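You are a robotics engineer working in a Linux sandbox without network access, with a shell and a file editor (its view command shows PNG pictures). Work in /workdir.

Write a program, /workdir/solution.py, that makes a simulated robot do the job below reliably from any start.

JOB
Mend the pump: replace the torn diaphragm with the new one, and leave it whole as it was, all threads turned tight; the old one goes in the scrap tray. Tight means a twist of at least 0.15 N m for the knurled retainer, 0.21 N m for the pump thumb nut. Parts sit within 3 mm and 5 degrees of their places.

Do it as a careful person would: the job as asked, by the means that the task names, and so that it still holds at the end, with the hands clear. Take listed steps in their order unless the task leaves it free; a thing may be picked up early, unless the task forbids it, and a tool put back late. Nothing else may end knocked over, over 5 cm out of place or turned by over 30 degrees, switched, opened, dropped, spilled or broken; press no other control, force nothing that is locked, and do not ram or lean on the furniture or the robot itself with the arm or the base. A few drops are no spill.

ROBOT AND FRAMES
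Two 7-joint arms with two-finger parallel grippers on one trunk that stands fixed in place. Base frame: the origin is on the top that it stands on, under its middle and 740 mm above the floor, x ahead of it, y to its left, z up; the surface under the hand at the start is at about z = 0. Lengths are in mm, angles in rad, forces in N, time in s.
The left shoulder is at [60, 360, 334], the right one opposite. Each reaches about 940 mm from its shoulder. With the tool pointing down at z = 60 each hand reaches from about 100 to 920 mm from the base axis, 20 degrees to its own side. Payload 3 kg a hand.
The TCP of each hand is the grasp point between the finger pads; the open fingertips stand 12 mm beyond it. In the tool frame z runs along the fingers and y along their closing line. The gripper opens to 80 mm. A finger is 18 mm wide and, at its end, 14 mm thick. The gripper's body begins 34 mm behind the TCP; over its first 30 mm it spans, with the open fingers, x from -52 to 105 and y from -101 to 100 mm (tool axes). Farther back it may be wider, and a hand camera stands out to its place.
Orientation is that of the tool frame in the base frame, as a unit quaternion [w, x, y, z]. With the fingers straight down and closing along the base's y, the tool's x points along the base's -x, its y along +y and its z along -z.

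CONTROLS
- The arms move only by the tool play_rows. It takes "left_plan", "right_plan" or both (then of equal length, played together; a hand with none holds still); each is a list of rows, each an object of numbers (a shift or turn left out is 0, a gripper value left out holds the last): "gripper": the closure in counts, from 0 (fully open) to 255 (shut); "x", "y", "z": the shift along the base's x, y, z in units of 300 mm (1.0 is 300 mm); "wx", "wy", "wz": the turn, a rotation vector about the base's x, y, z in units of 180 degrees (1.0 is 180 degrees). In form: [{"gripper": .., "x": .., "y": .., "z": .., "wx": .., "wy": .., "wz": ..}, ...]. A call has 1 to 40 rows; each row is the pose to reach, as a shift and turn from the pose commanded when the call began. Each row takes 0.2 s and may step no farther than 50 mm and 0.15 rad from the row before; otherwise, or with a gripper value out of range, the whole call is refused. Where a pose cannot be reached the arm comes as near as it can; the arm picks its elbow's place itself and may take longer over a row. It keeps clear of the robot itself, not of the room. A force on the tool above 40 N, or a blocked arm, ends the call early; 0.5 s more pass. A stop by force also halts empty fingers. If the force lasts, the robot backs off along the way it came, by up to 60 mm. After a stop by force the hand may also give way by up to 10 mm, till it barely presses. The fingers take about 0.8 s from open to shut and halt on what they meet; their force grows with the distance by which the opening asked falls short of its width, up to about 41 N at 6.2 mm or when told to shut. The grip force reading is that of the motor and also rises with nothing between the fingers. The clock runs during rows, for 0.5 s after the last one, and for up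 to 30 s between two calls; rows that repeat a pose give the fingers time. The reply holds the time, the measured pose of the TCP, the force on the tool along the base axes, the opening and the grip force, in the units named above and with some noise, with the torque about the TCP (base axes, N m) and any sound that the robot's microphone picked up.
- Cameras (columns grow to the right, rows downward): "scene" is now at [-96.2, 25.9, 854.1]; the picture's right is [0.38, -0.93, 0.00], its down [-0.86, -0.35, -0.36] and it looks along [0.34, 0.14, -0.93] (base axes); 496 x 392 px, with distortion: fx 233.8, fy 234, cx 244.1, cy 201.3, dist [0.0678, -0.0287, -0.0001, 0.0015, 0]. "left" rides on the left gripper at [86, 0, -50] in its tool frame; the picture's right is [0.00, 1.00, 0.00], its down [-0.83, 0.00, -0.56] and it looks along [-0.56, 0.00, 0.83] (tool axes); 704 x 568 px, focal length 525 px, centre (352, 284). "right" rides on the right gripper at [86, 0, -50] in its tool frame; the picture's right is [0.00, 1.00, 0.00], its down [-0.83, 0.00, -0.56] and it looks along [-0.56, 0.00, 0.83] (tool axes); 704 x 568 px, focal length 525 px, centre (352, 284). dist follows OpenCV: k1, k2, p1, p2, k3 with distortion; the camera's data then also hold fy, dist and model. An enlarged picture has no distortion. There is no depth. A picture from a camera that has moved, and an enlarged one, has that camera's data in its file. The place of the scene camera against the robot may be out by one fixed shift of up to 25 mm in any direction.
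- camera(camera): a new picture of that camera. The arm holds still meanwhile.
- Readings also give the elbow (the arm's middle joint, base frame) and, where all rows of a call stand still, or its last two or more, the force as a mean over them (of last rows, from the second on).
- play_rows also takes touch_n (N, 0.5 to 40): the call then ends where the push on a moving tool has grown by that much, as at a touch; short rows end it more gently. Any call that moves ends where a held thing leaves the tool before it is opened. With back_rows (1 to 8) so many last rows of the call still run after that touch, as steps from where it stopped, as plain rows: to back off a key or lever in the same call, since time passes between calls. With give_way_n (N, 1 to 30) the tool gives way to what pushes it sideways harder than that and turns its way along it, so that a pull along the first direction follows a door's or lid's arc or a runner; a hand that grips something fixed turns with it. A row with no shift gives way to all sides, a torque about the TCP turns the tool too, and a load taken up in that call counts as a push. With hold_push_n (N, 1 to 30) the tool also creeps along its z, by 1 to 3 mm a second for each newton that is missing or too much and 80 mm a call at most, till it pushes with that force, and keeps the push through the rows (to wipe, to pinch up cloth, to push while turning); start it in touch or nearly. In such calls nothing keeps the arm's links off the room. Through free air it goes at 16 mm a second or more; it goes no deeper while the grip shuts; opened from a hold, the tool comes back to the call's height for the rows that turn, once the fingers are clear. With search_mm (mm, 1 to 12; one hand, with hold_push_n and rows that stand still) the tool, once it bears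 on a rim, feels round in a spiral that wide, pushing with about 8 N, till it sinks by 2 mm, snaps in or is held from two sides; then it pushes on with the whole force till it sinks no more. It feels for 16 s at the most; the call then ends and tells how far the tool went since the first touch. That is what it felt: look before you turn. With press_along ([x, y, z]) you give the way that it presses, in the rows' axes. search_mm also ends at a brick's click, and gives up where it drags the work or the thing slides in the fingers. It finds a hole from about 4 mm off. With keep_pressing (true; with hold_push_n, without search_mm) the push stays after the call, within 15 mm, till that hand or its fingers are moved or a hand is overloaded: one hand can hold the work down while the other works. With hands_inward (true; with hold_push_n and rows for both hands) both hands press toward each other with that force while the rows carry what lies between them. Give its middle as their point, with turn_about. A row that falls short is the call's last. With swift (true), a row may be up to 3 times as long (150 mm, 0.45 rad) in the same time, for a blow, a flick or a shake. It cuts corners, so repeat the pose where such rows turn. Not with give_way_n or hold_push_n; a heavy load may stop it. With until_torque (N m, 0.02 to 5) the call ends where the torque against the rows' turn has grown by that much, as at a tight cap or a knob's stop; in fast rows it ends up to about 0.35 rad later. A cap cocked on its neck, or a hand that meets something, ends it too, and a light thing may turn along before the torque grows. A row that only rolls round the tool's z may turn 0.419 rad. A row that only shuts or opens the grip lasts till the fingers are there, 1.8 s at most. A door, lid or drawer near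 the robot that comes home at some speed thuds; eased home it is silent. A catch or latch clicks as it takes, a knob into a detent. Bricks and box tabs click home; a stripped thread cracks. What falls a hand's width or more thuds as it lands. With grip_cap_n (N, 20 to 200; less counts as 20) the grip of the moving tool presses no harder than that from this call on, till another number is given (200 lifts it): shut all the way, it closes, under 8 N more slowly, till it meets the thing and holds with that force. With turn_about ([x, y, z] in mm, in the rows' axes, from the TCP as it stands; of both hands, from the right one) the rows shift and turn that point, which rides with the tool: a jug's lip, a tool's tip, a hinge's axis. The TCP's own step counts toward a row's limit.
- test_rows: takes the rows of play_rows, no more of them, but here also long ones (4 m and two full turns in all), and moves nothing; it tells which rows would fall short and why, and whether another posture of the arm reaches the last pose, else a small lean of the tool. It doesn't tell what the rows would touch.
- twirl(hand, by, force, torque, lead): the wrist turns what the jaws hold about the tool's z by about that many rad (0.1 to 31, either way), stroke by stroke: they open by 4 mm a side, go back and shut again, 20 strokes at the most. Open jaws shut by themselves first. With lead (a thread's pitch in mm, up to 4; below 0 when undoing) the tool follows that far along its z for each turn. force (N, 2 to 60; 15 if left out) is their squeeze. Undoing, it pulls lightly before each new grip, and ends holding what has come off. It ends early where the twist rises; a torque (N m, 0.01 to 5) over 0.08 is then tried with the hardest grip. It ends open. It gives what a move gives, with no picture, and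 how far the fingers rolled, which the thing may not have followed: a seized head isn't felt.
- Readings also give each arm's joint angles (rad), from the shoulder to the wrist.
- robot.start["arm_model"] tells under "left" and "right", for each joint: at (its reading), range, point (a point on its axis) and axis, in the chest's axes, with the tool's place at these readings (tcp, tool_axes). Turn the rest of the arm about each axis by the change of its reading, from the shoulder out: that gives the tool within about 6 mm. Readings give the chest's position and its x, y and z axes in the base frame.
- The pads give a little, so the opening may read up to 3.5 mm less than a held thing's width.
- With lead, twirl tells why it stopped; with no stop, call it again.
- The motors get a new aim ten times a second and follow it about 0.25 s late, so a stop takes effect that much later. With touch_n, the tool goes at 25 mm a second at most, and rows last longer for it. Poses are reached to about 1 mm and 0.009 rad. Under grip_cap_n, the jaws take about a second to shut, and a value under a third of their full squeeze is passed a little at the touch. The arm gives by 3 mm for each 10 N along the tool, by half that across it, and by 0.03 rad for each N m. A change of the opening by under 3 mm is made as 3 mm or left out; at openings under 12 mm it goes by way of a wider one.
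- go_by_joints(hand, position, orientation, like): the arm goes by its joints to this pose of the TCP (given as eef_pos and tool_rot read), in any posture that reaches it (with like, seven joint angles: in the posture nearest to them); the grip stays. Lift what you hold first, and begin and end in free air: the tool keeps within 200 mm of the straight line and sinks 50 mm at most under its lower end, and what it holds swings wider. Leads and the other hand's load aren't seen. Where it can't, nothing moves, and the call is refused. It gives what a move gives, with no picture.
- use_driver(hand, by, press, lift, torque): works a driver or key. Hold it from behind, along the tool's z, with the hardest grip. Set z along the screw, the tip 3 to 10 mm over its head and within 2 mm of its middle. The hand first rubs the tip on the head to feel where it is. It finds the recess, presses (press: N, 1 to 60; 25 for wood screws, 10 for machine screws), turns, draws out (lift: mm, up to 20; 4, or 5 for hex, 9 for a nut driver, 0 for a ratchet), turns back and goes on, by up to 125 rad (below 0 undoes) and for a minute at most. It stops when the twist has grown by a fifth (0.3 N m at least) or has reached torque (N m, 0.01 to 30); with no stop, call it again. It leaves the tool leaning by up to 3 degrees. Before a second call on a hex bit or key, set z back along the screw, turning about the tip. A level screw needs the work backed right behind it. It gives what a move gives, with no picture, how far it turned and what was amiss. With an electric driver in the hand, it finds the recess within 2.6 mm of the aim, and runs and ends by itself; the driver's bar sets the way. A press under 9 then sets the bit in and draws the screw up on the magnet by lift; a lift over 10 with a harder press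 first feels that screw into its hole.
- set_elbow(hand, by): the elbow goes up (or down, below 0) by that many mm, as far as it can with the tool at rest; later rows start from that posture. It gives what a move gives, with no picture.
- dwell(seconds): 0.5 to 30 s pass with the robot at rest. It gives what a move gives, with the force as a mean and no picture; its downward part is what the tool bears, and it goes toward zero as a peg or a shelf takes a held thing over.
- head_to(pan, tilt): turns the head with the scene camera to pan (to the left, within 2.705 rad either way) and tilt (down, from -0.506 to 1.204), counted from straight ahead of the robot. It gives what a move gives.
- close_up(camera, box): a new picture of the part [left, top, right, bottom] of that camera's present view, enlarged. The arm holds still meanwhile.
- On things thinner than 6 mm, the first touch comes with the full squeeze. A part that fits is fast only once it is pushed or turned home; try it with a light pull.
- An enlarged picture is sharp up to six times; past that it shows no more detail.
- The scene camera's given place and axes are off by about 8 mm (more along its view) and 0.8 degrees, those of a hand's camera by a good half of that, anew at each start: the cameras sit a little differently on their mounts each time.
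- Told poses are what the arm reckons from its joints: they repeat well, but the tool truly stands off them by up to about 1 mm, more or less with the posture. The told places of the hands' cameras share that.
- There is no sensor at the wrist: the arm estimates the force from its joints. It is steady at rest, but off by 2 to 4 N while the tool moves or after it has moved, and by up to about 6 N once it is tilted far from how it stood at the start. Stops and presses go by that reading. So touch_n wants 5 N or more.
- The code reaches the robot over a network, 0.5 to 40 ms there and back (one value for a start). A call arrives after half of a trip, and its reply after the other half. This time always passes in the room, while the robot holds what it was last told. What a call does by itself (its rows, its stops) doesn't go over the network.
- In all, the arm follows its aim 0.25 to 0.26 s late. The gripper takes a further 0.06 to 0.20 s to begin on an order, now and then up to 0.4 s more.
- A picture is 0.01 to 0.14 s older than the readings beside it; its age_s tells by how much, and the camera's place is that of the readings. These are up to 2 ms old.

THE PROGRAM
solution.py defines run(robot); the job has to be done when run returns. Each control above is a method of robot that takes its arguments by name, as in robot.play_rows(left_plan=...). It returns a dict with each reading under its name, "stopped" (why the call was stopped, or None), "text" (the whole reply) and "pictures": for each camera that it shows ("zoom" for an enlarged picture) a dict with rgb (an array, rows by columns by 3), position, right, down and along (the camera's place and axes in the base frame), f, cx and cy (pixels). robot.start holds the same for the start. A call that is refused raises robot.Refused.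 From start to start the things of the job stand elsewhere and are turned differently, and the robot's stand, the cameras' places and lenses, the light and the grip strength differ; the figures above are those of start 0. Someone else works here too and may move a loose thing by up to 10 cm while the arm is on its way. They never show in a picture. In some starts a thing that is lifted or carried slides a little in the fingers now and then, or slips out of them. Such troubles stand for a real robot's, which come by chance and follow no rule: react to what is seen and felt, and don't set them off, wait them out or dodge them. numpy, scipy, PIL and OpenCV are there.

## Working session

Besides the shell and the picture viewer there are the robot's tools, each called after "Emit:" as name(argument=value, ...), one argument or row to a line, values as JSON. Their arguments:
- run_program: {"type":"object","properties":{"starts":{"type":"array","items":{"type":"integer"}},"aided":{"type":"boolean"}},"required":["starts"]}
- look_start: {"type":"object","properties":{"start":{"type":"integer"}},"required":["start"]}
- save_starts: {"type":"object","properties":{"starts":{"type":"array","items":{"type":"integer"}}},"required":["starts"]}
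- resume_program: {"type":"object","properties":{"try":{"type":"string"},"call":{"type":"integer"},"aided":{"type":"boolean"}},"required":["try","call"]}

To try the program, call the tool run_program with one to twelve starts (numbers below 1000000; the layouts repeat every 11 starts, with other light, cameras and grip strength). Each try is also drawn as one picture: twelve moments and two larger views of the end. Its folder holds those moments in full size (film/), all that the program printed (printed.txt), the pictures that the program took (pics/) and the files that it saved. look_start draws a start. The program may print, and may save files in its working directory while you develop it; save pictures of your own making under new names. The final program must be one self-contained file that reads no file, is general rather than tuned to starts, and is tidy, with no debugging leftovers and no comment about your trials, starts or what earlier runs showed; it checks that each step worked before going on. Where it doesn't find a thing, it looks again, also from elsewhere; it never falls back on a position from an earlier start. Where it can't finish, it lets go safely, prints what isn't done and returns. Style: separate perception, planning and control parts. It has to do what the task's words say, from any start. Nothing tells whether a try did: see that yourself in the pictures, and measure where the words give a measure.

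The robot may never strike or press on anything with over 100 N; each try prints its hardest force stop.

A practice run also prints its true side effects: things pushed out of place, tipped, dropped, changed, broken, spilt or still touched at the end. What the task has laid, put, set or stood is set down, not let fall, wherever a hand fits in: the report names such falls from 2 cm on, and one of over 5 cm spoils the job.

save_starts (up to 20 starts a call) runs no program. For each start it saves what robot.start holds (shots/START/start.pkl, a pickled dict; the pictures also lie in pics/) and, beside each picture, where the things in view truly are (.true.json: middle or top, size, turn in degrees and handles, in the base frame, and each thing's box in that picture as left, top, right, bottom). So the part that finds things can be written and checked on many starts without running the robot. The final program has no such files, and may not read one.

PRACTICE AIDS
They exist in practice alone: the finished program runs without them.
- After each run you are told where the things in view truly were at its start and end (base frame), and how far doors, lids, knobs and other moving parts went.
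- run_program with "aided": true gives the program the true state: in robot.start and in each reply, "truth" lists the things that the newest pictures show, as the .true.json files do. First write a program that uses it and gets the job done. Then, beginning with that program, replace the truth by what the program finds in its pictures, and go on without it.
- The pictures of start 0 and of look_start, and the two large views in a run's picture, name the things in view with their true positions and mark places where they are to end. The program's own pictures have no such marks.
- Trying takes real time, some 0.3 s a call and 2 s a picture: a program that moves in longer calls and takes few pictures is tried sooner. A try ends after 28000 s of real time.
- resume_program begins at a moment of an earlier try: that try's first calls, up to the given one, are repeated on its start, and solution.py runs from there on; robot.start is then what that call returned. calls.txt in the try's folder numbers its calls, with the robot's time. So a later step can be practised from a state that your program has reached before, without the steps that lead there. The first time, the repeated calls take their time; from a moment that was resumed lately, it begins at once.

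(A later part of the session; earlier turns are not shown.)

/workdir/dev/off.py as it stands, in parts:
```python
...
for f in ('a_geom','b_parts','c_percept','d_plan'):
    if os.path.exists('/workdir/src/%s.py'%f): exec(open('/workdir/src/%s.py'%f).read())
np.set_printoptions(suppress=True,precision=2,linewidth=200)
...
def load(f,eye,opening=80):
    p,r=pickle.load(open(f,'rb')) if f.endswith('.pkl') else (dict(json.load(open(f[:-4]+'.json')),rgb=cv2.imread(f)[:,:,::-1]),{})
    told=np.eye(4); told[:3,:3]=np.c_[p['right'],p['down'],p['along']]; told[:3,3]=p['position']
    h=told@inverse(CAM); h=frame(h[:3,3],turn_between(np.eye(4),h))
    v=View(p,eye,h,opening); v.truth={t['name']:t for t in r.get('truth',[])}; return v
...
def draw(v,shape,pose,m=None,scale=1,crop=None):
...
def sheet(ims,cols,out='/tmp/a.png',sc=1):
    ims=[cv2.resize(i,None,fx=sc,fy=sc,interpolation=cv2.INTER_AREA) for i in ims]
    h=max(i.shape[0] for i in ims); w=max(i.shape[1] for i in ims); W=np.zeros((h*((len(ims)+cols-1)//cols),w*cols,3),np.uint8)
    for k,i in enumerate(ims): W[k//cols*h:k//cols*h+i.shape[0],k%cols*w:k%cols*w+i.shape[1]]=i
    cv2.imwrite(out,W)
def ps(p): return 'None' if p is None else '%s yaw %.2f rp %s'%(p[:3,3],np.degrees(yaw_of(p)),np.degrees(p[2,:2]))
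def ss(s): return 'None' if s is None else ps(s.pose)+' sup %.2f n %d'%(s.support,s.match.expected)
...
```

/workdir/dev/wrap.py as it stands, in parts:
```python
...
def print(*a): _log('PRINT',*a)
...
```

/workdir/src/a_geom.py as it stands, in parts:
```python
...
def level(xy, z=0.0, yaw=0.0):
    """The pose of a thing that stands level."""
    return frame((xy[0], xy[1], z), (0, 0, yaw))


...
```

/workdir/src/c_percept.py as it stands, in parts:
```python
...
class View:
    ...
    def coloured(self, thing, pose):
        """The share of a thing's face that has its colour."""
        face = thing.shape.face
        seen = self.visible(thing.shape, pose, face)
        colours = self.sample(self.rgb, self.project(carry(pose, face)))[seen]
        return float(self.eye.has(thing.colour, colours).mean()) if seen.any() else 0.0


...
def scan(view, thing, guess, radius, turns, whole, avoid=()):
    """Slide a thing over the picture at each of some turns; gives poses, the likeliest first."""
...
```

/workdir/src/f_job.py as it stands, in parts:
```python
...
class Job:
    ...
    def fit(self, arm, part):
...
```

```bash
cd /workdir && for s in 13 21 16 20; do echo == $s; n=$(grep -n "PRINT" runs/025_start$s/log.txt | head -1 | cut -d: -f1); sed -n "$((n-9)),$((n+3))p" runs/025_start$s/log.txt | cut -c1-260; done; grep -h "hardest\|force stop" runs/025_start{11,13,21}/*.txt | head
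```

```text
== 13
  515.9    #217 play r 8  [247.0 36.5 185.1] y-14.5 t0.2 F [-0.6, -0.6, -1.3] Tz 0.1 w 50.2   
  515.9 scrap torn diaphragm
  520.0    #219 play r 17  [154.4 -83.5 173.4] y-108.7 t13.8 F [-0.7, -1.3, 1.3] Tz 0.02 w 50.2   [0.553, -0.478, 0.771, 2.866, 0.407, 0.929, -0.311]
  520.0    #220 camera right
  520.0    seek_near scrap tray [136.9 -128.6 0.0] y-29.1 t0.0 sup 0.99 n 123
  520.0  expect scrap tray [136.9 -128.6 0.0] y-29.1 t0.0 TRUTH [136.0 -129.0 0] y-119 tNone 
  522.1    #221 play r 7  [140.6 -117.6 67.2] y-108.7 t13.8 F [0.0, -0.5, 1.1] Tz -0.07 w 50.2   
  523.2    #222 play r 3  [140.6 -117.4 31.3] y-108.7 t13.9 F [-0.4, -0.6, 0.7] Tz 0.0 w 50.2   
  525.4    #223 play r 11 t [141.1 -117.0 18.0] y-108.7 t13.8 F [-0.3, -0.9, 3.6] Tz 0.11 w 50.2 stopped in row 9 (right hand): the force on the tool passed its limit at 40 N (the reading  
  525.4 PRINT Trouble: the right arm did not get there: stopped in row 9 (right hand): the force on the tool passed its limit at 40 N (the readings are from after the stop); the commanded pose is now the measured one.
  525.4 recover torn diaphragm
  528.6    #224 play r 13  [140.8 -117.3 185.2] y-108.7 t13.9 F [0.4, -0.6, 0.5] Tz -0.08 w 50.2   [0.59, -0.689, 0.782, 2.951, 0.524, 1.054, -0.398]
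  528.6 park torn diaphragm
== 21
  473.6  undo None turns 0.00
  473.6  took [0.0 0.0 -13.0] y0.0 t0.0
  475.5    #198 play r 7  [221.1 123.0 185.0] y-46.1 t0.1 F [-2.0, 0.2, -2.8] Tz 0.1 w 26.1   
  475.5 park retainer
  480.8    #200 play r 19  [520.3 -169.9 92.5] y-90.0 t0.2 F [-2.0, 0.6, -0.4] Tz 0.19 w 26.1   [0.084, 0.312, 0.284, 2.398, -0.208, 0.452, -1.03]
  482.3    #201 play r 5  [520.2 -169.6 27.0] y-89.9 t0.3 F [-1.0, -0.8, -1.3] Tz 0.07 w 26.1   
  484.8    #202 play r 9 t [520.3 -170.0 12.3] y-90.0 t0.2 F [-0.8, -0.3, 0.7] Tz 0.11 w 26.1 stopped in row 9 (right hand): the force on the tool changed by as much as was asked; the   
  485.5    #203 play r 1  [520.3 -170.0 12.3] y-90.0 t0.2 F [-3.0, -1.6, 6.3] Tz 0.11 w 26.1   
  486.5    #204 play r 2  [520.0 -169.9 12.4] y-89.9 t0.1 F [-2.9, -0.5, 0.3] Tz 0.1 w 36.3 stopped in row 2 (right hand): the force on the tool passed its limit at 40 N (the reading  
  486.5 PRINT Trouble: the right arm did not get there: stopped in row 2 (right hand): the force on the tool passed its limit at 40 N (the readings are from after the stop); the commanded pose is now the measured one.
  486.5 recover retainer
  487.6    #205 play r 2  [519.9 -170.1 12.4] y-90.0 t0.2 F [-3.0, -0.9, 0.6] Tz 0.12 w 58.1   
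  490.7    #206 play r 13  [520.4 -170.3 184.9] y-90.0 t0.1 F [-1.1, -1.5, -2.1] Tz -0.01 w 58.1   [0.023, 0.086, 0.367, 2.393, -0.052, 0.67, -1.143]
== 16
  505.4  took [-0.0 0.0 -7.3] y0.0 t0.0
  507.5    #215 play r 8  [234.7 137.0 185.1] y-37.9 t0.1 F [-2.0, -0.5, -3.4] Tz 0.06 w 50.4   
  507.5 scrap torn diaphragm
  510.5    #217 play r 12  [150.6 -55.7 176.3] y-106.3 t0.1 F [0.7, 0.1, -0.7] Tz 0.01 w 50.4   
  510.5    #218 camera right
  510.5    seek_near scrap tray [144.5 -67.1 0.0] y-9.8 t0.0 sup 1.00 n 117
  510.5  expect scrap tray [144.5 -67.1 0.0] y-9.8 t0.0 TRUTH [143.0 -67.0 0] y-100 tNone 
  513.1    #219 play r 7  [148.3 -55.2 65.6] y-106.8 t0.2 F [-0.6, -0.5, -2.0] Tz 0.01 w 50.4   
  515.3    #220 play r 3  [148.2 -55.6 39.1] y-106.8 t0.2 F [0.3, 0.4, -0.2] Tz -0.08 w 50.4  ["right hand out of reach, approached as far as the arm can: row 2 (row 2: the arm would meet the robot's body; short by 9.0 mm and 0.0 rad)"] 
  515.3 PRINT Trouble: the right arm did not get there: out of reach.
  515.3 recover torn diaphragm
  518.3    #221 play r 11  [148.4 -55.8 184.9] y-106.4 t0.1 F [-1.7, -0.9, -3.3] Tz 0.09 w 50.4   
  518.3 park torn diaphragm
== 20
  480.0    #203 camera right
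  480.0    seek_near retainer [295.6 -27.9 0.0] y-50.6 t0.0 sup 0.80 n 82
  480.0  expect retainer [295.6 -27.9 0.0] y-50.6 t0.0 TRUTH [296.0 -29.0 0.0] y-86 t0 
  480.0 STEP 8 scrap the torn diaphragm cpu 26
  480.0 take_off torn diaphragm
  482.6    #205 play r 10  [229.1 140.7 165.1] y-62.9 t0.1 F [1.3, -0.2, 0.9] Tz 0.12 w 40.1   
  483.7    #206 play r 1  [229.3 140.7 165.0] y-62.9 t0.1 F [1.3, 0.3, 0.4] Tz 0.09 w 64.0   
  483.7    #207 camera right
  483.7    seek_near pump None
  483.7 PRINT Trouble: the pump is not as expected.
  483.7 recover torn diaphragm
  485.1    #208 play r 3  [229.0 140.5 184.5] y-62.9 t0.1 F [1.3, 0.5, -1.6] Tz -0.17 w 64.0   
  485.1 review_pump torn diaphragm
```

```bash
cd /workdir && sed -n '/STEP 8/,/STEP 9/p' runs/025_start20/log.txt | cut -c1-200 | head -50; ls runs/025_start20/pics | tail -50 | grep png | tr '\n' ' '; grep -c "camera" runs/025_start20/log.txt; grep -n camera runs/025_start20/log.txt | grep -n "#207"
```

```text
  480.0 STEP 8 scrap the torn diaphragm cpu 26
  480.0 take_off torn diaphragm
  482.6    #205 play r 10  [229.1 140.7 165.1] y-62.9 t0.1 F [1.3, -0.2, 0.9] Tz 0.12 w 40.1   
  483.7    #206 play r 1  [229.3 140.7 165.0] y-62.9 t0.1 F [1.3, 0.3, 0.4] Tz 0.09 w 64.0   
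  483.7    #207 camera right
  483.7    seek_near pump None
  483.7 PRINT Trouble: the pump is not as expected.
  483.7 recover torn diaphragm
  485.1    #208 play r 3  [229.0 140.5 184.5] y-62.9 t0.1 F [1.3, 0.5, -1.6] Tz -0.17 w 64.0   
  485.1 review_pump torn diaphragm
  486.2    #210 play r 3  [229.4 140.3 164.9] y-62.9 t0.1 F [-0.1, 0.7, 1.6] Tz 0.03 w 64.0   
  486.2    #211 camera right
  486.2    seek_near pump None
  486.2    seek_near pump None
  491.5    #213 play r 21  [272.7 141.5 355.8] y-179.9 t34.1 F [0.3, 0.3, -1.8] Tz -0.16 w 64.0   [0.475, 0.187, 0.56, 1.817, 0.405, 1.496, 0.941]
  492.2    #214 play r 1  [272.7 141.6 355.7] y-179.8 t34.1 F [0.3, 0.4, -1.6] Tz -0.16 w 64.0   
  492.2    #215 camera right
  492.2    seek_near pump [232.6 140.8 -0.0] y-99.9 t0.0 sup 0.92 n 269
  492.2    seek_near pump [232.7 140.9 0.0] y80.1 t0.0 sup 0.68 n 268
  492.2    seek_near pump [232.6 140.8 0.0] y-99.9 t0.0 sup 0.91 n 269
  492.2    seek_near pump [232.7 140.9 0.0] y80.1 t0.0 sup 0.68 n 268
  492.2  find pump [232.6 140.8 -0.0] y-99.9 t0.0 TRUTH [232.8 139.3 0.0] y-100 t0 [ 3.8 -1.6 -6.1]
  492.2 PRINT Trouble: the pump has been moved.
  492.2 recover torn diaphragm
  492.2 review_pump torn diaphragm
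  497.6    #217 play r 21  [232.1 140.6 165.0] y-64.4 t0.2 F [2.2, 0.9, 0.6] Tz 0.12 w 64.0   [0.51, 0.267, 0.724, 2.285, -0.286, 0.677, -0.576]
  498.4    #218 play r 1  [232.3 140.5 165.2] y-64.5 t0.1 F [2.2, 0.6, 0.7] Tz 0.13 w 64.0   
  498.4    #219 camera right
  498.4    seek_near pump None
  498.4    seek_near pump [233.4 140.7 -0.0] y-99.8 t0.0 sup 0.65 n 221
  498.4    seek_near torn diaphragm [233.3 140.6 78.0] y-64.3 t0.0 sup 0.72 n 137
  503.7    #221 play r 21  [196.0 -107.9 355.7] y180.0 t34.1 F [0.0, -0.3, -0.6] Tz -0.27 w 64.0   [0.293, -0.648, 0.412, 2.55, 0.555, 1.73, 0.503]
  504.4    #222 play r 1  [196.0 -107.8 355.5] y-179.9 t34.1 F [0.1, -0.2, -0.6] Tz -0.27 w 64.0   
  504.4    #223 camera right
  504.4    seek_near scrap tray [150.9 -107.1 0.0] y-15.9 t0.0 sup 0.97 n 160
  504.4    seek_near scrap tray [150.9 -107.1 0.0] y-15.9 t0.0 sup 0.97 n 160
  504.4  find scrap tray [150.9 -107.1 0.0] y-15.9 t0.0 TRUTH [151.0 -109.0 0] y-106 tNone [ 3.8 -1.6 -6.1]
  504.4 take_off torn diaphragm
  509.5    #225 play r 21  [233.2 140.3 164.5] y-64.4 t0.1 F [0.2, 1.5, 0.7] Tz 0.03 w 64.0   [0.504, 0.269, 0.726, 2.285, -0.284, 0.674, -0.579]
  510.2    #226 play r 1  [233.2 140.3 164.7] y-64.5 t0.1 F [0.2, 1.6, 0.7] Tz 0.03 w 64.0   
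  510.9    #227 play r 1  [233.2 140.3 164.7] y-64.5 t0.1 F [0.2, 1.4, 0.8] Tz 0.03 w 64.0   
  510.9    #228 camera right
  510.9    seek_near pump [233.6 140.8 0.0] y-100.0 t0.0 sup 0.66 n 249
  510.9  expect pump [233.6 140.8 0.0] y-100.0 t0.0 TRUTH [232.8 139.3 0.0] y-100 t0 
  510.9    seek_near torn diaphragm [233.3 140.7 78.0] y-64.5 t0.0 sup 0.74 n 137
  512.5    #229 play r 4  [233.8 140.9 114.1] y-64.5 t0.1 F [0.1, 1.4, -0.5] Tz 0.05 w 64.0   
  516.1    #230 play r 15 t [233.3 141.1 85.1] y-64.5 t0.1 F [-0.6, 0.7, 1.4] Tz 0.12 w 64.0   
  517.2    #231 play r 1  [233.1 141.1 85.1] y-64.5 t0.1 F [-1.1, 1.2, 1.4] Tz 0.11 w 50.2   
  517.2  took [0.5 0.0 -7.1] y0.0 t0.0
  519.3    #232 play r 8  [233.5 140.6 185.2] y-64.5 t0.1 F [0.9, 0.7, -0.9] Tz -0.07 w 50.2   
244_right.png 248_right.png 252_right.png 257_right.png 261_right.png 265_right.png 270_right.png 278_right.png 285_right.png 292_left.png 306_left.png 312_left.png 314_left.png 316_left.png 318_left.png 329_left.png 335_left.png 337_left.png 339_left.png 341_left.png 351_left.png 358_left.png 360_left.png 362_left.png 364_left.png 44
21:293:  483.7    #207 camera right
```

```bash
cd /workdir && grep "expect pump\|measure pump" runs/025_start20/log.txt | cut -c1-160; sed -n '/STEP 7/,/undo/p' runs/025_start20/log.txt | cut -c1-130 | head -50; ls runs/025_start20/pics | grep png | sed -n 19,25p
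```

```text
   52.9  measure pump [229.3 140.6 0.0] y-98.4 t0.0 TRUTH [229.0 139.4 0.0] y-99 t0 [ 3.8 -1.6 -6.1]
   61.9  expect pump [229.1 140.6 0.0] y-98.4 t0.0 TRUTH [229.0 139.4 0.0] y-99 t0 
  160.3  expect pump [229.4 140.5 0.0] y-98.5 t0.0 TRUTH [229.0 139.4 0.0] y-99 t0 
  259.0  expect pump [229.4 141.1 0.0] y-98.4 t0.0 TRUTH [229.0 139.4 0.0] y-99 t0 
  278.9  expect pump head [400.6 -99.5 0.0] y-90.1 t0.0 TRUTH [400.0 -101.0 0.0] y-90 t0 
  283.1  expect pump [229.6 140.8 0.0] y-98.5 t0.0 TRUTH [229.0 139.4 0.0] y-99 t0 
  305.8  expect pump [229.5 140.8 0.0] y-98.5 t0.0 TRUTH [229.0 139.4 0.0] y-99 t0 
  331.7  expect pump [229.3 140.7 0.0] y-98.5 t0.0 TRUTH [229.0 139.4 0.0] y-99 t0 
  358.2  expect pump [229.3 140.9 0.0] y-98.6 t0.0 TRUTH [229.0 139.4 0.0] y-99 t0 
  510.9  expect pump [233.6 140.8 0.0] y-100.0 t0.0 TRUTH [232.8 139.3 0.0] y-100 t0 
  353.3 STEP 7 take off the retainer cpu 24
  353.3 take_off retainer
  357.1    #162 play r 16  [228.7 141.0 178.8] y-55.5 t0.1 F [1.1, 1.0, 1.8] Tz -0.03 w 69.9   [0.552, 0.222, 0.693, 2.285, -0.222
  358.2    #163 play r 1  [228.8 141.1 178.8] y-55.5 t0.1 F [1.1, 0.8, 1.7] Tz -0.04 w 39.9   
  358.2    #164 camera right
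  358.2    seek_near pump [229.3 140.9 0.0] y-98.6 t0.0 sup 0.73 n 288
  358.2  expect pump [229.3 140.9 0.0] y-98.6 t0.0 TRUTH [229.0 139.4 0.0] y-99 t0 
  358.2    seek_near retainer [229.0 141.1 82.0] y-55.7 t0.0 sup 0.72 n 81
  358.2    seek_near retainer [230.3 138.9 85.0] y-55.7 t0.0 sup 0.59 n 81
  358.2    seek_near retainer [231.4 137.0 88.0] y-55.7 t0.0 sup 0.65 n 81
  358.2    seek_near retainer [232.4 135.4 91.0] y-55.7 t0.0 sup 0.59 n 81
  360.0    #165 play r 4  [229.2 141.2 128.8] y-55.5 t0.1 F [0.9, 0.3, 0.8] Tz 0.03 w 39.9   
  363.5    #166 play r 15 t [229.5 141.0 99.3] y-55.5 t0.1 F [0.5, 1.5, -0.1] Tz 0.01 w 39.9   
  367.2    #167 play r 13  [228.7 140.4 99.2] y-55.4 t0.1 F [-1.7, 0.9, 0.4] Tz -0.08 w 25.8   [0.637, 0.415, 0.574, 2.283, -0.433
  371.1    #168 play r 13  [228.7 140.7 98.8] y-55.3 t0.1 F [-0.3, 1.2, 0.8] Tz -0.05 w 25.6   [0.635, 0.417, 0.578, 2.283, -0.442
  375.4    #169 play r 13  [228.7 140.7 98.8] y-55.4 t0.2 F [0.1, 1.1, -1.8] Tz -0.12 w 25.4   [0.628, 0.421, 0.585, 2.279, -0.442
  379.3    #170 play r 13  [229.1 140.3 99.0] y-55.5 t0.3 F [1.0, -1.5, 0.0] Tz -0.06 w 25.6   [0.627, 0.419, 0.585, 2.279, -0.449
  383.5    #171 play r 13  [229.2 140.5 99.4] y-55.7 t0.3 F [-0.6, 1.0, 0.5] Tz -0.08 w 25.6   [0.653, 0.412, 0.562, 2.281, -0.428
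  387.4    #172 play r 13  [229.1 140.3 99.1] y-55.5 t0.3 F [-0.1, -2.2, 0.2] Tz -0.1 w 25.8   [0.646, 0.415, 0.567, 2.279, -0.435
  391.3    #173 play r 13  [230.0 139.6 99.0] y-55.9 t0.3 F [0.7, -2.4, 1.8] Tz -0.18 w 25.8   [0.641, 0.414, 0.571, 2.283, -0.436
  395.2    #174 play r 13  [229.9 140.2 99.3] y-55.3 t0.3 F [1.6, -3.0, -2.5] Tz -0.04 w 25.8   [0.63, 0.417, 0.581, 2.279, -0.438
  399.3    #175 play r 13  [230.4 139.8 99.2] y-55.8 t0.3 F [1.1, -3.9, 1.0] Tz -0.02 w 25.8   [0.628, 0.417, 0.581, 2.281, -0.443
  403.2    #176 play r 13  [230.2 140.0 98.8] y-55.7 t0.4 F [1.6, -3.4, 1.6] Tz -0.1 w 26.2   [0.654, 0.412, 0.557, 2.279, -0.424,
  407.2    #177 play r 13  [230.5 139.8 98.6] y-55.8 t0.1 F [3.6, -1.3, -0.2] Tz -0.16 w 26.2   [0.646, 0.414, 0.564, 2.281, -0.42
  411.2    #178 play r 13  [230.5 139.8 99.0] y-55.9 t0.3 F [1.0, -2.3, 1.6] Tz -0.07 w 25.8   [0.644, 0.414, 0.565, 2.281, -0.433
  415.1    #179 play r 13  [230.7 139.7 99.3] y-56.1 t0.4 F [2.6, -5.4, 1.6] Tz -0.03 w 25.8   [0.639, 0.414, 0.571, 2.281, -0.436
  419.0    #180 play r 13  [231.3 139.5 99.2] y-55.9 t0.3 F [2.3, -2.5, 1.3] Tz -0.07 w 25.8   [0.635, 0.415, 0.572, 2.279, -0.442
  423.3    #181 play r 13  [231.4 139.5 99.6] y-55.8 t0.3 F [3.3, -2.8, 1.0] Tz -0.02 w 25.6   [0.658, 0.408, 0.55, 2.283, -0.417,
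  427.4    #182 play r 13  [231.9 139.1 99.3] y-55.9 t0.3 F [4.5, -5.0, 3.0] Tz -0.07 w 25.8   [0.649, 0.41, 0.559, 2.283, -0.422,
  431.6    #183 play r 13  [231.9 139.4 99.2] y-55.9 t0.2 F [6.0, -3.0, 1.3] Tz -0.04 w 25.8   [0.646, 0.412, 0.562, 2.283, -0.431
  436.0    #184 play r 13  [232.2 139.1 99.7] y-56.2 t0.4 F [5.7, -1.6, 1.4] Tz 0.01 w 25.6   [0.641, 0.412, 0.565, 2.281, -0.433,
  440.0    #185 play r 13  [232.4 139.0 99.3] y-55.7 t0.3 F [5.6, -4.4, 1.9] Tz -0.05 w 26.0   [0.667, 0.405, 0.541, 2.285, -0.41,
  443.7    #186 play r 13  [232.4 139.2 99.2] y-56.2 t0.2 F [4.9, -2.8, 0.8] Tz -0.03 w 26.0   [0.658, 0.408, 0.548, 2.283, -0.415
  447.7    #187 play r 13  [232.4 139.5 99.2] y-55.9 t0.1 F [5.5, -5.6, -0.5] Tz 0.0 w 26.0   [0.649, 0.41, 0.557, 2.283, -0.422, 
  451.6    #188 play r 13  [232.5 139.1 99.1] y-55.9 t0.3 F [8.4, -3.3, 1.4] Tz -0.15 w 26.0   [0.648, 0.412, 0.559, 2.283, -0.433
  455.7    #189 play r 13  [232.9 139.5 99.7] y-55.9 t0.3 F [9.5, -4.3, 3.0] Tz -0.14 w 26.0   [0.637, 0.414, 0.569, 2.279, -0.428
  457.0    #190 play r 1  [232.9 139.5 99.7] y-56.2 t0.2 F [9.9, 1.9, -6.7] Tz -0.06 w 26.0   
  461.1    #191 play r 13  [233.1 138.6 100.1] y-55.9 t0.4 F [7.4, -5.9, 1.7] Tz -0.08 w 26.0   [0.668, 0.403, 0.538, 2.283, -0.41
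  461.8    #192 play r 1  [233.0 138.7 100.2] y-55.9 t0.4 F [8.8, -2.1, -8.2] Tz -0.08 w 26.0   
  465.9    #193 play r 13  [232.7 139.1 99.9] y-55.9 t0.3 F [7.0, -4.0, 0.9] Tz -0.09 w 26.0   [0.658, 0.407, 0.55, 2.281, -0.414,
  466.6    #194 play r 1  [228.5 140.6 102.9] y-55.5 t0.1 F [2.1, 2.0, -0.1] Tz -0.04 w 26.0   
  466.6  undo None turns 0.00
178_right.png
183_right.png
196_right.png
200_right.png
244_right.png
248_right.png
252_right.png
```

```bash
cd /workdir && for s in 11 12 13 14 15 16 17 18 19 20 21; do echo -n "$s: "; grep "expect pump \[\|measure pump" runs/025_start$s/log.txt | sed 's/.*TRUTH \[\([^ ]*\) \([^ ]*\) .*\] y\([-0-9]*\).*/(\1,\2,\3)/' | uniq | tr '\n' ' '; echo; done; echo; for s in 11 12 13 14 15 16 17 18 19 20 21; do echo -n "$s: "; grep "expect pump \[\|measure pump" runs/025_start$s/log.txt | python3 -c "
import sys,re
for l in sys.stdin:
    a=re.findall(r'\[([-\d.]+) ([-\d.]+) ',l); print('(%.1f,%.1f)'%(float(a[0][0])-float(a[1][0]),float(a[0][1])-float(a[1][1])),end=' ')
print()"; done
```

```text
11: (249.7,146.6,-82) 
12: (214.8,105.3,-56) (214.8,106.3,-56) 
13: (249.1,36.5,-50) (246.5,36.0,-49) 
14: (216.9,96.7,-62) (216.2,96.4,-61) (214.5,95.0,-60) 
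15: (235.4,129.5,-75) (236.1,129.7,-76) 
16: (233.6,137.3,-74) 
17: (215.5,109.0,-60) 
18: (220.6,109.3,-70) (218.9,109.0,-69) 
19: (229.5,123.7,-83) 
20: (229.0,139.4,-99) (232.8,139.3,-100) 
21: (220.2,123.0,-89) (221.2,123.0,-89) 

11: (-0.4,0.9) (-0.4,1.0) (-0.2,0.6) (-0.2,1.3) (-0.1,1.3) (0.1,1.3) (-0.5,1.6) (-0.6,1.5) (-0.5,1.6) 
12: (-1.3,0.6) (-1.4,0.5) (-0.9,0.3) (-0.9,0.5) (-1.0,0.5) (-0.7,0.7) (-0.6,0.7) (-0.9,0.3) (-1.1,-0.5) 
13: (0.9,0.5) (1.2,0.7) (1.2,0.3) (1.1,0.6) (1.9,0.6) (1.5,0.6) (1.1,0.5) (1.1,0.3) (0.8,0.3) 
14: (-0.8,-0.7) (-0.9,-0.8) (0.0,-0.7) (-0.4,-0.6) (-0.6,-0.6) (-1.1,-0.9) (-0.3,-0.5) (-0.4,-0.5) (0.0,-0.9) 
15: (-0.3,0.5) (0.1,0.6) (-0.6,0.5) (-1.0,0.8) (-1.0,0.7) (-0.3,0.6) (-0.8,0.6) (-0.9,0.4) (-0.8,0.8) 
16: (0.8,0.1) (0.3,0.0) (1.1,-0.4) (0.9,0.3) (1.1,0.3) (0.7,0.3) (0.6,0.0) (0.6,-0.1) (1.4,-0.3) 
17: (0.8,0.0) (0.4,0.2) (1.0,-0.2) (1.0,0.2) (1.5,0.4) (1.0,0.6) (0.9,0.5) (0.7,0.4) (1.3,0.3) 
18: (-0.5,-1.3) (-0.3,-0.9) (-0.1,-1.5) (0.9,-1.4) (0.8,-1.7) (0.5,-1.6) (0.2,-1.3) (0.6,-1.2) (0.0,-1.4) 
19: (0.7,0.8) (0.6,1.1) (0.8,0.9) (1.1,0.8) (1.5,1.1) (1.8,1.1) (1.6,1.1) (1.3,0.6) (1.9,0.3) 
20: (0.3,1.2) (0.1,1.2) (0.4,1.1) (0.4,1.7) (0.6,1.4) (0.5,1.4) (0.3,1.3) (0.3,1.5) (0.8,1.5) 
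21: (1.1,-0.3) (0.5,0.1) (1.5,-0.3) (1.0,-0.5) (1.0,-0.3) (1.3,-0.3) (1.1,-0.4) (1.0,0.0) (1.7,-1.0) 
```

```bash
cd /workdir && for s in 12 13 14 15 18 21; do echo -n "$s: "; grep "expect pump \[\|measure pump" runs/025_start$s/log.txt | sed 's/.*TRUTH \[\([^ ]*\) \([^ ]*\) .*\] y\([-0-9]*\).*/(\1,\2)/' | tr '\n' ' '; echo; done; sed -n '/STEP 7/,/undo/p' runs/025_start13/log.txt | grep "play r 13" | cut -c1-180;  sed -n '/STEP 2/,/undo/p' runs/025_start18/log.txt | grep "play r 2" | cut -c1-180
```

```text
12: (214.8,105.3) (214.8,105.3) (214.8,105.3) (214.8,105.3) (214.8,105.3) (214.8,105.3) (214.8,105.3) (214.8,105.3) (214.8,106.3) 
13: (249.1,36.5) (249.1,36.5) (249.1,36.5) (249.1,36.5) (249.1,36.5) (249.1,36.5) (249.1,36.5) (249.1,36.5) (246.5,36.0) 
14: (216.9,96.7) (216.9,96.7) (216.2,96.4) (216.2,96.4) (216.2,96.4) (216.2,96.4) (216.2,96.4) (216.2,96.4) (214.5,95.0) 
15: (235.4,129.5) (235.4,129.5) (235.4,129.5) (236.1,129.7) (236.1,129.7) (236.1,129.7) (236.1,129.7) (236.1,129.7) (236.1,129.7) 
18: (220.6,109.3) (220.6,109.3) (220.6,109.3) (218.9,109.0) (218.9,109.0) (218.9,109.0) (218.9,109.0) (218.9,109.0) (218.9,109.0) 
21: (220.2,123.0) (220.2,123.0) (220.2,123.0) (220.2,123.0) (220.2,123.0) (220.2,123.0) (220.2,123.0) (220.2,123.0) (221.2,123.0) 
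  382.8    #171 play r 13  [249.0 36.7 99.3] y-7.7 t0.1 F [-4.3, -3.1, 1.7] Tz -0.03 w 26.3   [0.574, 0.19, 0.508, 2.592, -0.243, 0.394, -1.707]
  386.8    #172 play r 13  [248.6 36.6 99.3] y-7.9 t0.2 F [-4.2, -2.2, 2.5] Tz 0.1 w 26.0   [0.595, 0.187, 0.49, 2.595, -0.236, 0.393, -1.705]
  390.9    #173 play r 13  [248.5 36.6 99.4] y-8.0 t0.2 F [-3.5, -2.8, 1.6] Tz 0.09 w 26.0   [0.555, 0.192, 0.529, 2.594, -0.248, 0.396, -1.696]
  394.7    #174 play r 13  [248.5 36.5 99.3] y-7.8 t0.2 F [-4.5, -2.2, 2.0] Tz -0.06 w 26.0   [0.59, 0.187, 0.496, 2.595, -0.237, 0.393, -1.705]
  399.0    #175 play r 13  [248.1 36.5 99.5] y-7.9 t0.4 F [-8.1, -2.3, 3.5] Tz 0.01 w 25.5   [0.604, 0.185, 0.483, 2.597, -0.215, 0.391, -1.723]
  403.0    #176 play r 13  [247.0 36.6 99.5] y-7.6 t0.2 F [-8.0, -3.7, 3.4] Tz 0.07 w 26.0   [0.565, 0.188, 0.52, 2.597, -0.237, 0.393, -1.71]
  407.2    #177 play r 13  [246.9 36.4 99.3] y-7.7 t0.2 F [-8.1, -3.4, 3.9] Tz 0.1 w 25.5   [0.602, 0.185, 0.487, 2.597, -0.227, 0.393, -1.714]
  411.3    #178 play r 13  [246.4 36.2 99.1] y-7.5 t0.2 F [-9.5, -1.5, 2.3] Tz 0.03 w 25.7   [0.564, 0.188, 0.522, 2.597, -0.244, 0.394, -1.703]
  415.4    #179 play r 13  [246.4 36.1 99.0] y-7.6 t0.4 F [-10.8, -4.2, 3.1] Tz 0.0 w 26.0   [0.595, 0.187, 0.494, 2.595, -0.227, 0.396, -1.717]
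  419.3    #180 play r 13  [246.5 36.1 98.8] y-7.8 t0.4 F [-10.8, -2.5, 5.4] Tz 0.01 w 26.0   [0.62, 0.185, 0.473, 2.595, -0.213, 0.396, -1.724]
  423.3    #181 play r 13  [246.0 36.0 99.0] y-7.8 t0.3 F [-10.4, -2.7, 4.0] Tz -0.15 w 26.0   [0.581, 0.187, 0.508, 2.599, -0.234, 0.391, -1.709]
  427.9    #182 play r 13  [246.2 36.0 98.9] y-7.6 t0.4 F [-13.5, -3.0, 4.7] Tz 0.0 w 26.0   [0.614, 0.185, 0.478, 2.597, -0.215, 0.396, -1.724]
  431.7    #183 play r 13  [245.9 36.1 99.2] y-7.9 t0.4 F [-12.2, -3.0, 4.6] Tz -0.04 w 26.0   [0.574, 0.187, 0.515, 2.599, -0.23, 0.394, -1.709]
  435.8    #184 play r 13  [246.3 36.0 99.2] y-7.6 t0.3 F [-11.4, -2.5, 4.6] Tz -0.02 w 26.0   [0.609, 0.183, 0.482, 2.601, -0.216, 0.391, -1.724]
  439.8    #185 play r 13  [245.8 36.0 99.2] y-7.8 t0.3 F [-11.5, -3.8, 3.5] Tz -0.03 w 26.0   [0.574, 0.187, 0.515, 2.599, -0.241, 0.394, -1.7]
  443.8    #186 play r 13  [246.1 35.9 99.1] y-7.6 t0.5 F [-11.5, -2.3, 3.5] Tz 0.0 w 26.0   [0.606, 0.185, 0.487, 2.599, -0.209, 0.394, -1.73]
  447.8    #187 play r 13  [246.1 35.9 99.3] y-7.7 t0.4 F [-11.5, -2.7, 4.6] Tz 0.06 w 26.0   [0.63, 0.18, 0.463, 2.601, -0.201, 0.389, -1.733]
  451.8    #188 play r 13  [244.9 36.0 99.5] y-7.6 t0.4 F [-15.3, -5.0, 5.2] Tz -0.01 w 26.3   [0.592, 0.183, 0.501, 2.599, -0.223, 0.394, -1.716]
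  455.9    #189 play r 13  [244.7 35.9 99.2] y-7.7 t0.2 F [-15.2, -2.9, 5.5] Tz 0.11 w 26.0   [0.616, 0.182, 0.478, 2.602, -0.213, 0.387, -1.721]
  459.9    #190 play r 13  [245.7 35.9 99.2] y-7.9 t0.2 F [-12.0, -4.2, 4.5] Tz -0.01 w 26.0   [0.634, 0.18, 0.461, 2.601, -0.208, 0.387, -1.723]
  464.0    #191 play r 13  [244.8 35.9 99.1] y-7.6 t0.5 F [-13.3, -5.5, 5.4] Tz 0.04 w 26.0   [0.592, 0.185, 0.501, 2.597, -0.227, 0.4, -1.712]
  468.1    #192 play r 13  [244.4 35.9 99.5] y-7.5 t0.4 F [-15.5, -4.8, 5.5] Tz -0.13 w 26.0   [0.627, 0.18, 0.469, 2.602, -0.204, 0.391, -1.73]
  472.2    #193 play r 13  [244.6 36.0 99.6] y-7.6 t0.4 F [-15.7, -5.0, 5.5] Tz 0.05 w 26.0   [0.588, 0.183, 0.504, 2.599, -0.227, 0.4, -1.712]
  477.1    #195 play r 13  [245.9 36.4 99.6] y-8.0 t0.4 F [-11.2, -1.6, 4.2] Tz -0.04 w 26.3   [0.616, 0.182, 0.476, 2.599, -0.209, 0.393, -1.723]
  481.9    #197 play r 13  [247.3 36.4 99.5] y-7.7 t0.3 F [-7.7, -2.6, 2.2] Tz -0.02 w 26.3   [0.634, 0.182, 0.459, 2.597, -0.202, 0.393, -1.733]
  175.4    #72 play r 21  [204.7 149.9 146.7] y16.4 t0.2 F [-1.4, 4.2, -0.4] Tz -0.13 w 27.9   [0.599, 0.311, 0.682, 2.285, -0.326, 0.637, -1.904]
  181.0    #73 play r 21  [204.4 149.8 147.1] y16.6 t0.1 F [-0.6, 4.3, -0.9] Tz -0.06 w 27.9   [0.597, 0.311, 0.686, 2.285, -0.33, 0.642, -1.904]
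  186.5    #74 play r 21  [204.8 150.1 148.2] y16.6 t0.1 F [-1.6, 5.2, 0.0] Tz -0.02 w 27.9   [0.592, 0.309, 0.691, 2.285, -0.326, 0.642, -1.908]
  192.2    #75 play r 21  [203.9 149.7 148.5] y16.6 t0.1 F [-4.0, 3.3, 0.3] Tz 0.02 w 27.9   [0.593, 0.305, 0.689, 2.285, -0.323, 0.642, -1.909]
  197.8    #76 play r 21  [204.7 150.0 148.7] y16.3 t0.2 F [-2.3, 5.3, -0.8] Tz 0.01 w 28.2   [0.597, 0.305, 0.686, 2.283, -0.323, 0.646, -1.906]
  203.1    #77 play r 21  [204.2 149.8 150.2] y16.6 t0.2 F [-2.6, 3.3, 0.2] Tz -0.17 w 27.9   [0.597, 0.304, 0.688, 2.283, -0.319, 0.651, -1.911]
  208.4    #78 play r 21  [203.9 149.7 150.6] y16.4 t0.2 F [-4.1, 3.1, -1.2] Tz 0.01 w 27.9   [0.593, 0.3, 0.689, 2.286, -0.314, 0.646, -1.915]
  214.0    #79 play r 21  [204.2 149.8 151.2] y16.4 t0.0 F [-4.6, 2.7, -0.3] Tz -0.01 w 27.9   [0.597, 0.298, 0.688, 2.286, -0.314, 0.648, -1.913]
  219.6    #80 play r 21  [204.1 149.7 151.5] y16.3 t0.3 F [-3.2, 2.6, -0.6] Tz 0.05 w 27.9   [0.604, 0.293, 0.681, 2.29, -0.305, 0.641, -1.916]
  224.9    #81 play r 21  [204.2 149.7 152.4] y16.6 t0.1 F [-5.4, 4.7, 0.2] Tz -0.07 w 28.2   [0.614, 0.29, 0.67, 2.288, -0.3, 0.644, -1.925]
  230.4    #82 play r 21  [203.3 149.6 152.9] y16.6 t0.3 F [-5.5, 2.0, 0.4] Tz -0.03 w 28.2   [0.62, 0.288, 0.667, 2.285, -0.293, 0.653, -1.929]
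  236.7    #84 play r 21  [203.7 149.8 153.2] y16.4 t0.2 F [-3.9, 4.0, 0.1] Tz 0.04 w 27.9   [0.62, 0.288, 0.667, 2.285, -0.291, 0.651, -1.929]
  242.9    #86 play r 21  [203.8 149.5 153.6] y16.4 t0.3 F [-4.7, 2.5, 0.1] Tz -0.02 w 27.6   [0.611, 0.286, 0.674, 2.288, -0.29, 0.648, -1.932]
```

```bash
cd /workdir && cat >> dev/off.py <<'EOF'
def pics(run):
    return sorted(glob.glob('/workdir/runs/%s/pics/*_right.png'%run)+glob.glob('/workdir/runs/%s/pics/*_left.png'%run),key=lambda f:int(os.path.basename(f).split('_')[0]))
def pic(run,call):
    import re
    calls=[int(re.search(r'#(\d+)',l).group(1)) for l in open('/workdir/runs/%s/log.txt'%run) if re.search(r'#\d+ camera',l)]
    fs=[f for f in pics(run) if not os.path.basename(f).startswith('000')]
    return fs[len(fs)-len(calls)+calls.index(call)]
def ck(run,step):
    import io,zlib
    for f in ('e_control','f_job'): exec(open('/workdir/src/%s.py'%f).read(),globals())
    class U(pickle.Unpickler):
        def persistent_load(s,p): return None if p=='robot' else globals()[p]
    job=U(io.BytesIO(zlib.decompress(open(glob.glob('/workdir/runs/%s/ck%02d_*'%(run,step))[0],'rb').read()))).load(); job.floor.map=job.floor.map.astype(np.float32); return job
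EOF
cat > /tmp/t1.py <<'EOF'
exec(open('/workdir/dev/off.py').read())
job=ck('025_start20',8); p=job.pump
v=load(pic('025_start20',207),job.right.eye,64)
print(ps(p.pose))
st=scan(v,p,p.pose,12,np.linspace(-.07,.07,5),True)
for s in st:
    f=fit(v,p.shape,s,(4,4,.56,0,0,.06),2.5); print(ps(s),'|',ss(f),v.coloured(p,f.pose))
f=fit(v,p.shape,level((233.6,140.8),0,np.radians(-100)),(4,4,.56,0,0,.06),2.5); print(ss(f),v.coloured(p,f.pose))
sheet([draw(v,p.shape,f.pose,f.match),draw(v,p.shape,st[0])],2)
EOF
python3 /tmp/t1.py
```

```text
[229.28 140.85   0.  ] yaw -98.64 rp [0. 0.]
[235.53 140.85   0.  ] yaw -96.64 rp [0. 0.] | [235.48 141.11  -0.11] yaw -97.19 rp [0. 0.] sup 0.36 n 234 1.0
[234.28 140.85   0.  ] yaw -102.65 rp [0. 0.] | [233.26 140.6   -0.09] yaw -100.58 rp [0. 0.] sup 0.66 n 219 1.0
[235.53 140.85   0.  ] yaw -100.65 rp [0. 0.] | [234.33 140.45   0.04] yaw -101.29 rp [0. 0.] sup 0.47 n 220 1.0
[236.78 140.85   0.  ] yaw -98.64 rp [0. 0.] | [236.16 140.63  -0.03] yaw -98.04 rp [0. 0.] sup 0.28 n 233 1.0
[236.78 140.85   0.  ] yaw -94.63 rp [0. 0.] | [237.04 140.41  -0.02] yaw -95.06 rp [0. 0.] sup 0.35 n 233 1.0
[233.41 140.48   0.07] yaw -100.12 rp [0. 0.] sup 0.64 n 220 1.0
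```

View /tmp/a.png

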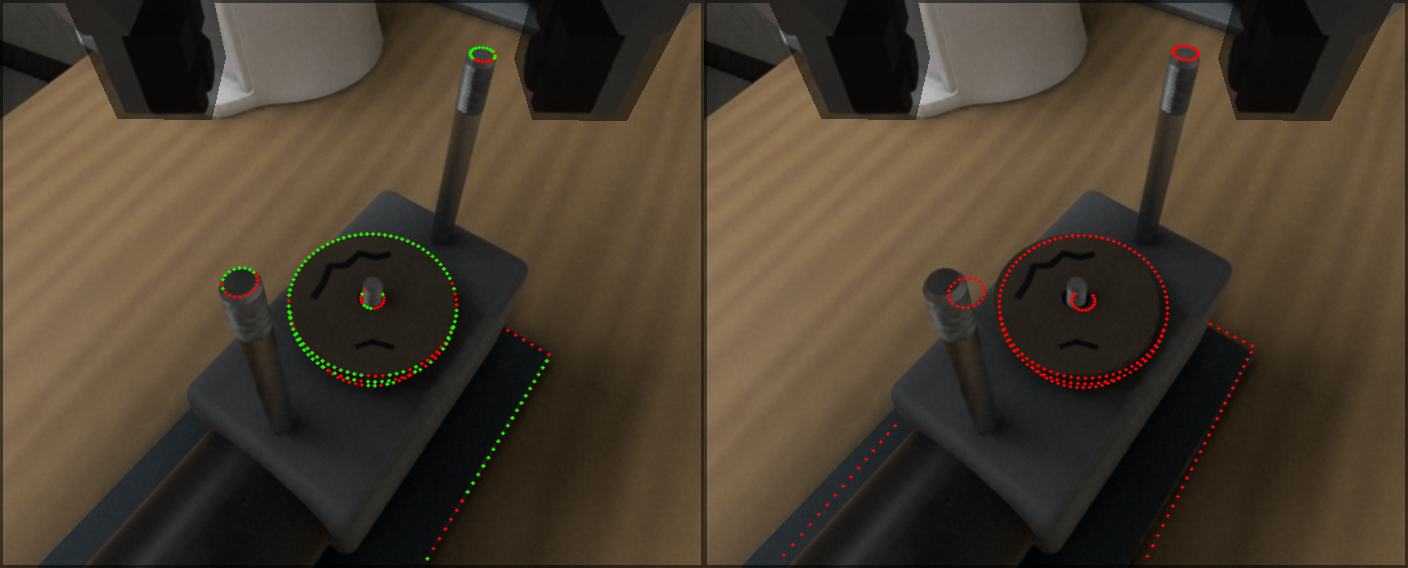

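```bash
cd /workdir && for s in 11 13 21 12 14 15 16 17 18 19 20; do echo -n "$s: "; python3 - <<EOF
import re
L=open('runs/025_start$s/log.txt').read().split('\n')
out=[]
for i,l in enumerate(L):
    if re.match(r'\s*[\d.]+ (park|scrap) ',l):
        took=[x for x in L[:i] if ' took ' in x][-1]
        h=-float(re.search(r'\[\S+ \S+ (\S+)\]',took).group(1))
        for x in L[i:i+14]:
            m=re.search(r'play r \d+ t \[\S+ \S+ (\S+)\].*stopped',x)
            if m: out.append('%s %.1f'%(l.split()[-1][:4],float(m.group(1))-h)); break
print(' | '.join(out))
EOF
done
```

```text
11: nut 0.8 | nut -0.1 | head 0.3 | gask 19.8 | plat 0.0 | plat -0.5 | reta -0.3 | reta -0.1 | diap 9.3
13: nut 0.5 | nut -0.2 | head -0.1 | gask 19.6 | plat -0.2 | plat 0.0 | reta -1.0 | diap 11.2 | diap 16.8 | diap 10.8
21: nut 0.1 | nut 2.9 | head 0.5 | gask 20.1 | plat 0.1 | plat -0.3 | reta -0.7 | reta 0.2 | diap 11.3
12: nut 0.0 | nut 0.5 | head 0.2 | gask 20.2 | plat 0.1 | plat 0.2 | reta -0.8 | diap 10.6
14: nut 0.3 | nut 0.5 | head 0.4 | gask 20.3 | plat -0.3 | plat -0.1 | reta -0.7 | diap 11.3
15: nut -0.1 | nut 0.6 | head -0.2 | gask 20.2 | plat -0.4 | plat -0.2 | reta -0.8 | diap 10.0
16: nut 0.6 | nut 0.0 | head 0.2 | gask 19.9 | plat 0.4 | plat 0.1 | reta -0.9 | diap 16.8 | diap 16.8 | diap 9.6
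17: nut 1.0 | nut 0.2 | head 0.0 | gask 19.4 | plat 0.0 | plat -0.2 | reta -1.0 | diap 10.5
18: nut 0.4 | nut 0.2 | head 0.2 | gask 20.0 | plat 0.2 | plat 0.3 | reta -0.4 | diap 10.4
19: nut -0.4 | nut 0.1 | head 0.2 | gask 19.8 | plat -0.3 | plat 0.2 | reta -0.7 | diap 12.1
20: nut -0.4 | nut 0.0 | head 0.5 | gask 20.0 | plat -0.1 | plat -0.2 | reta -0.5 | diap 10.2
```

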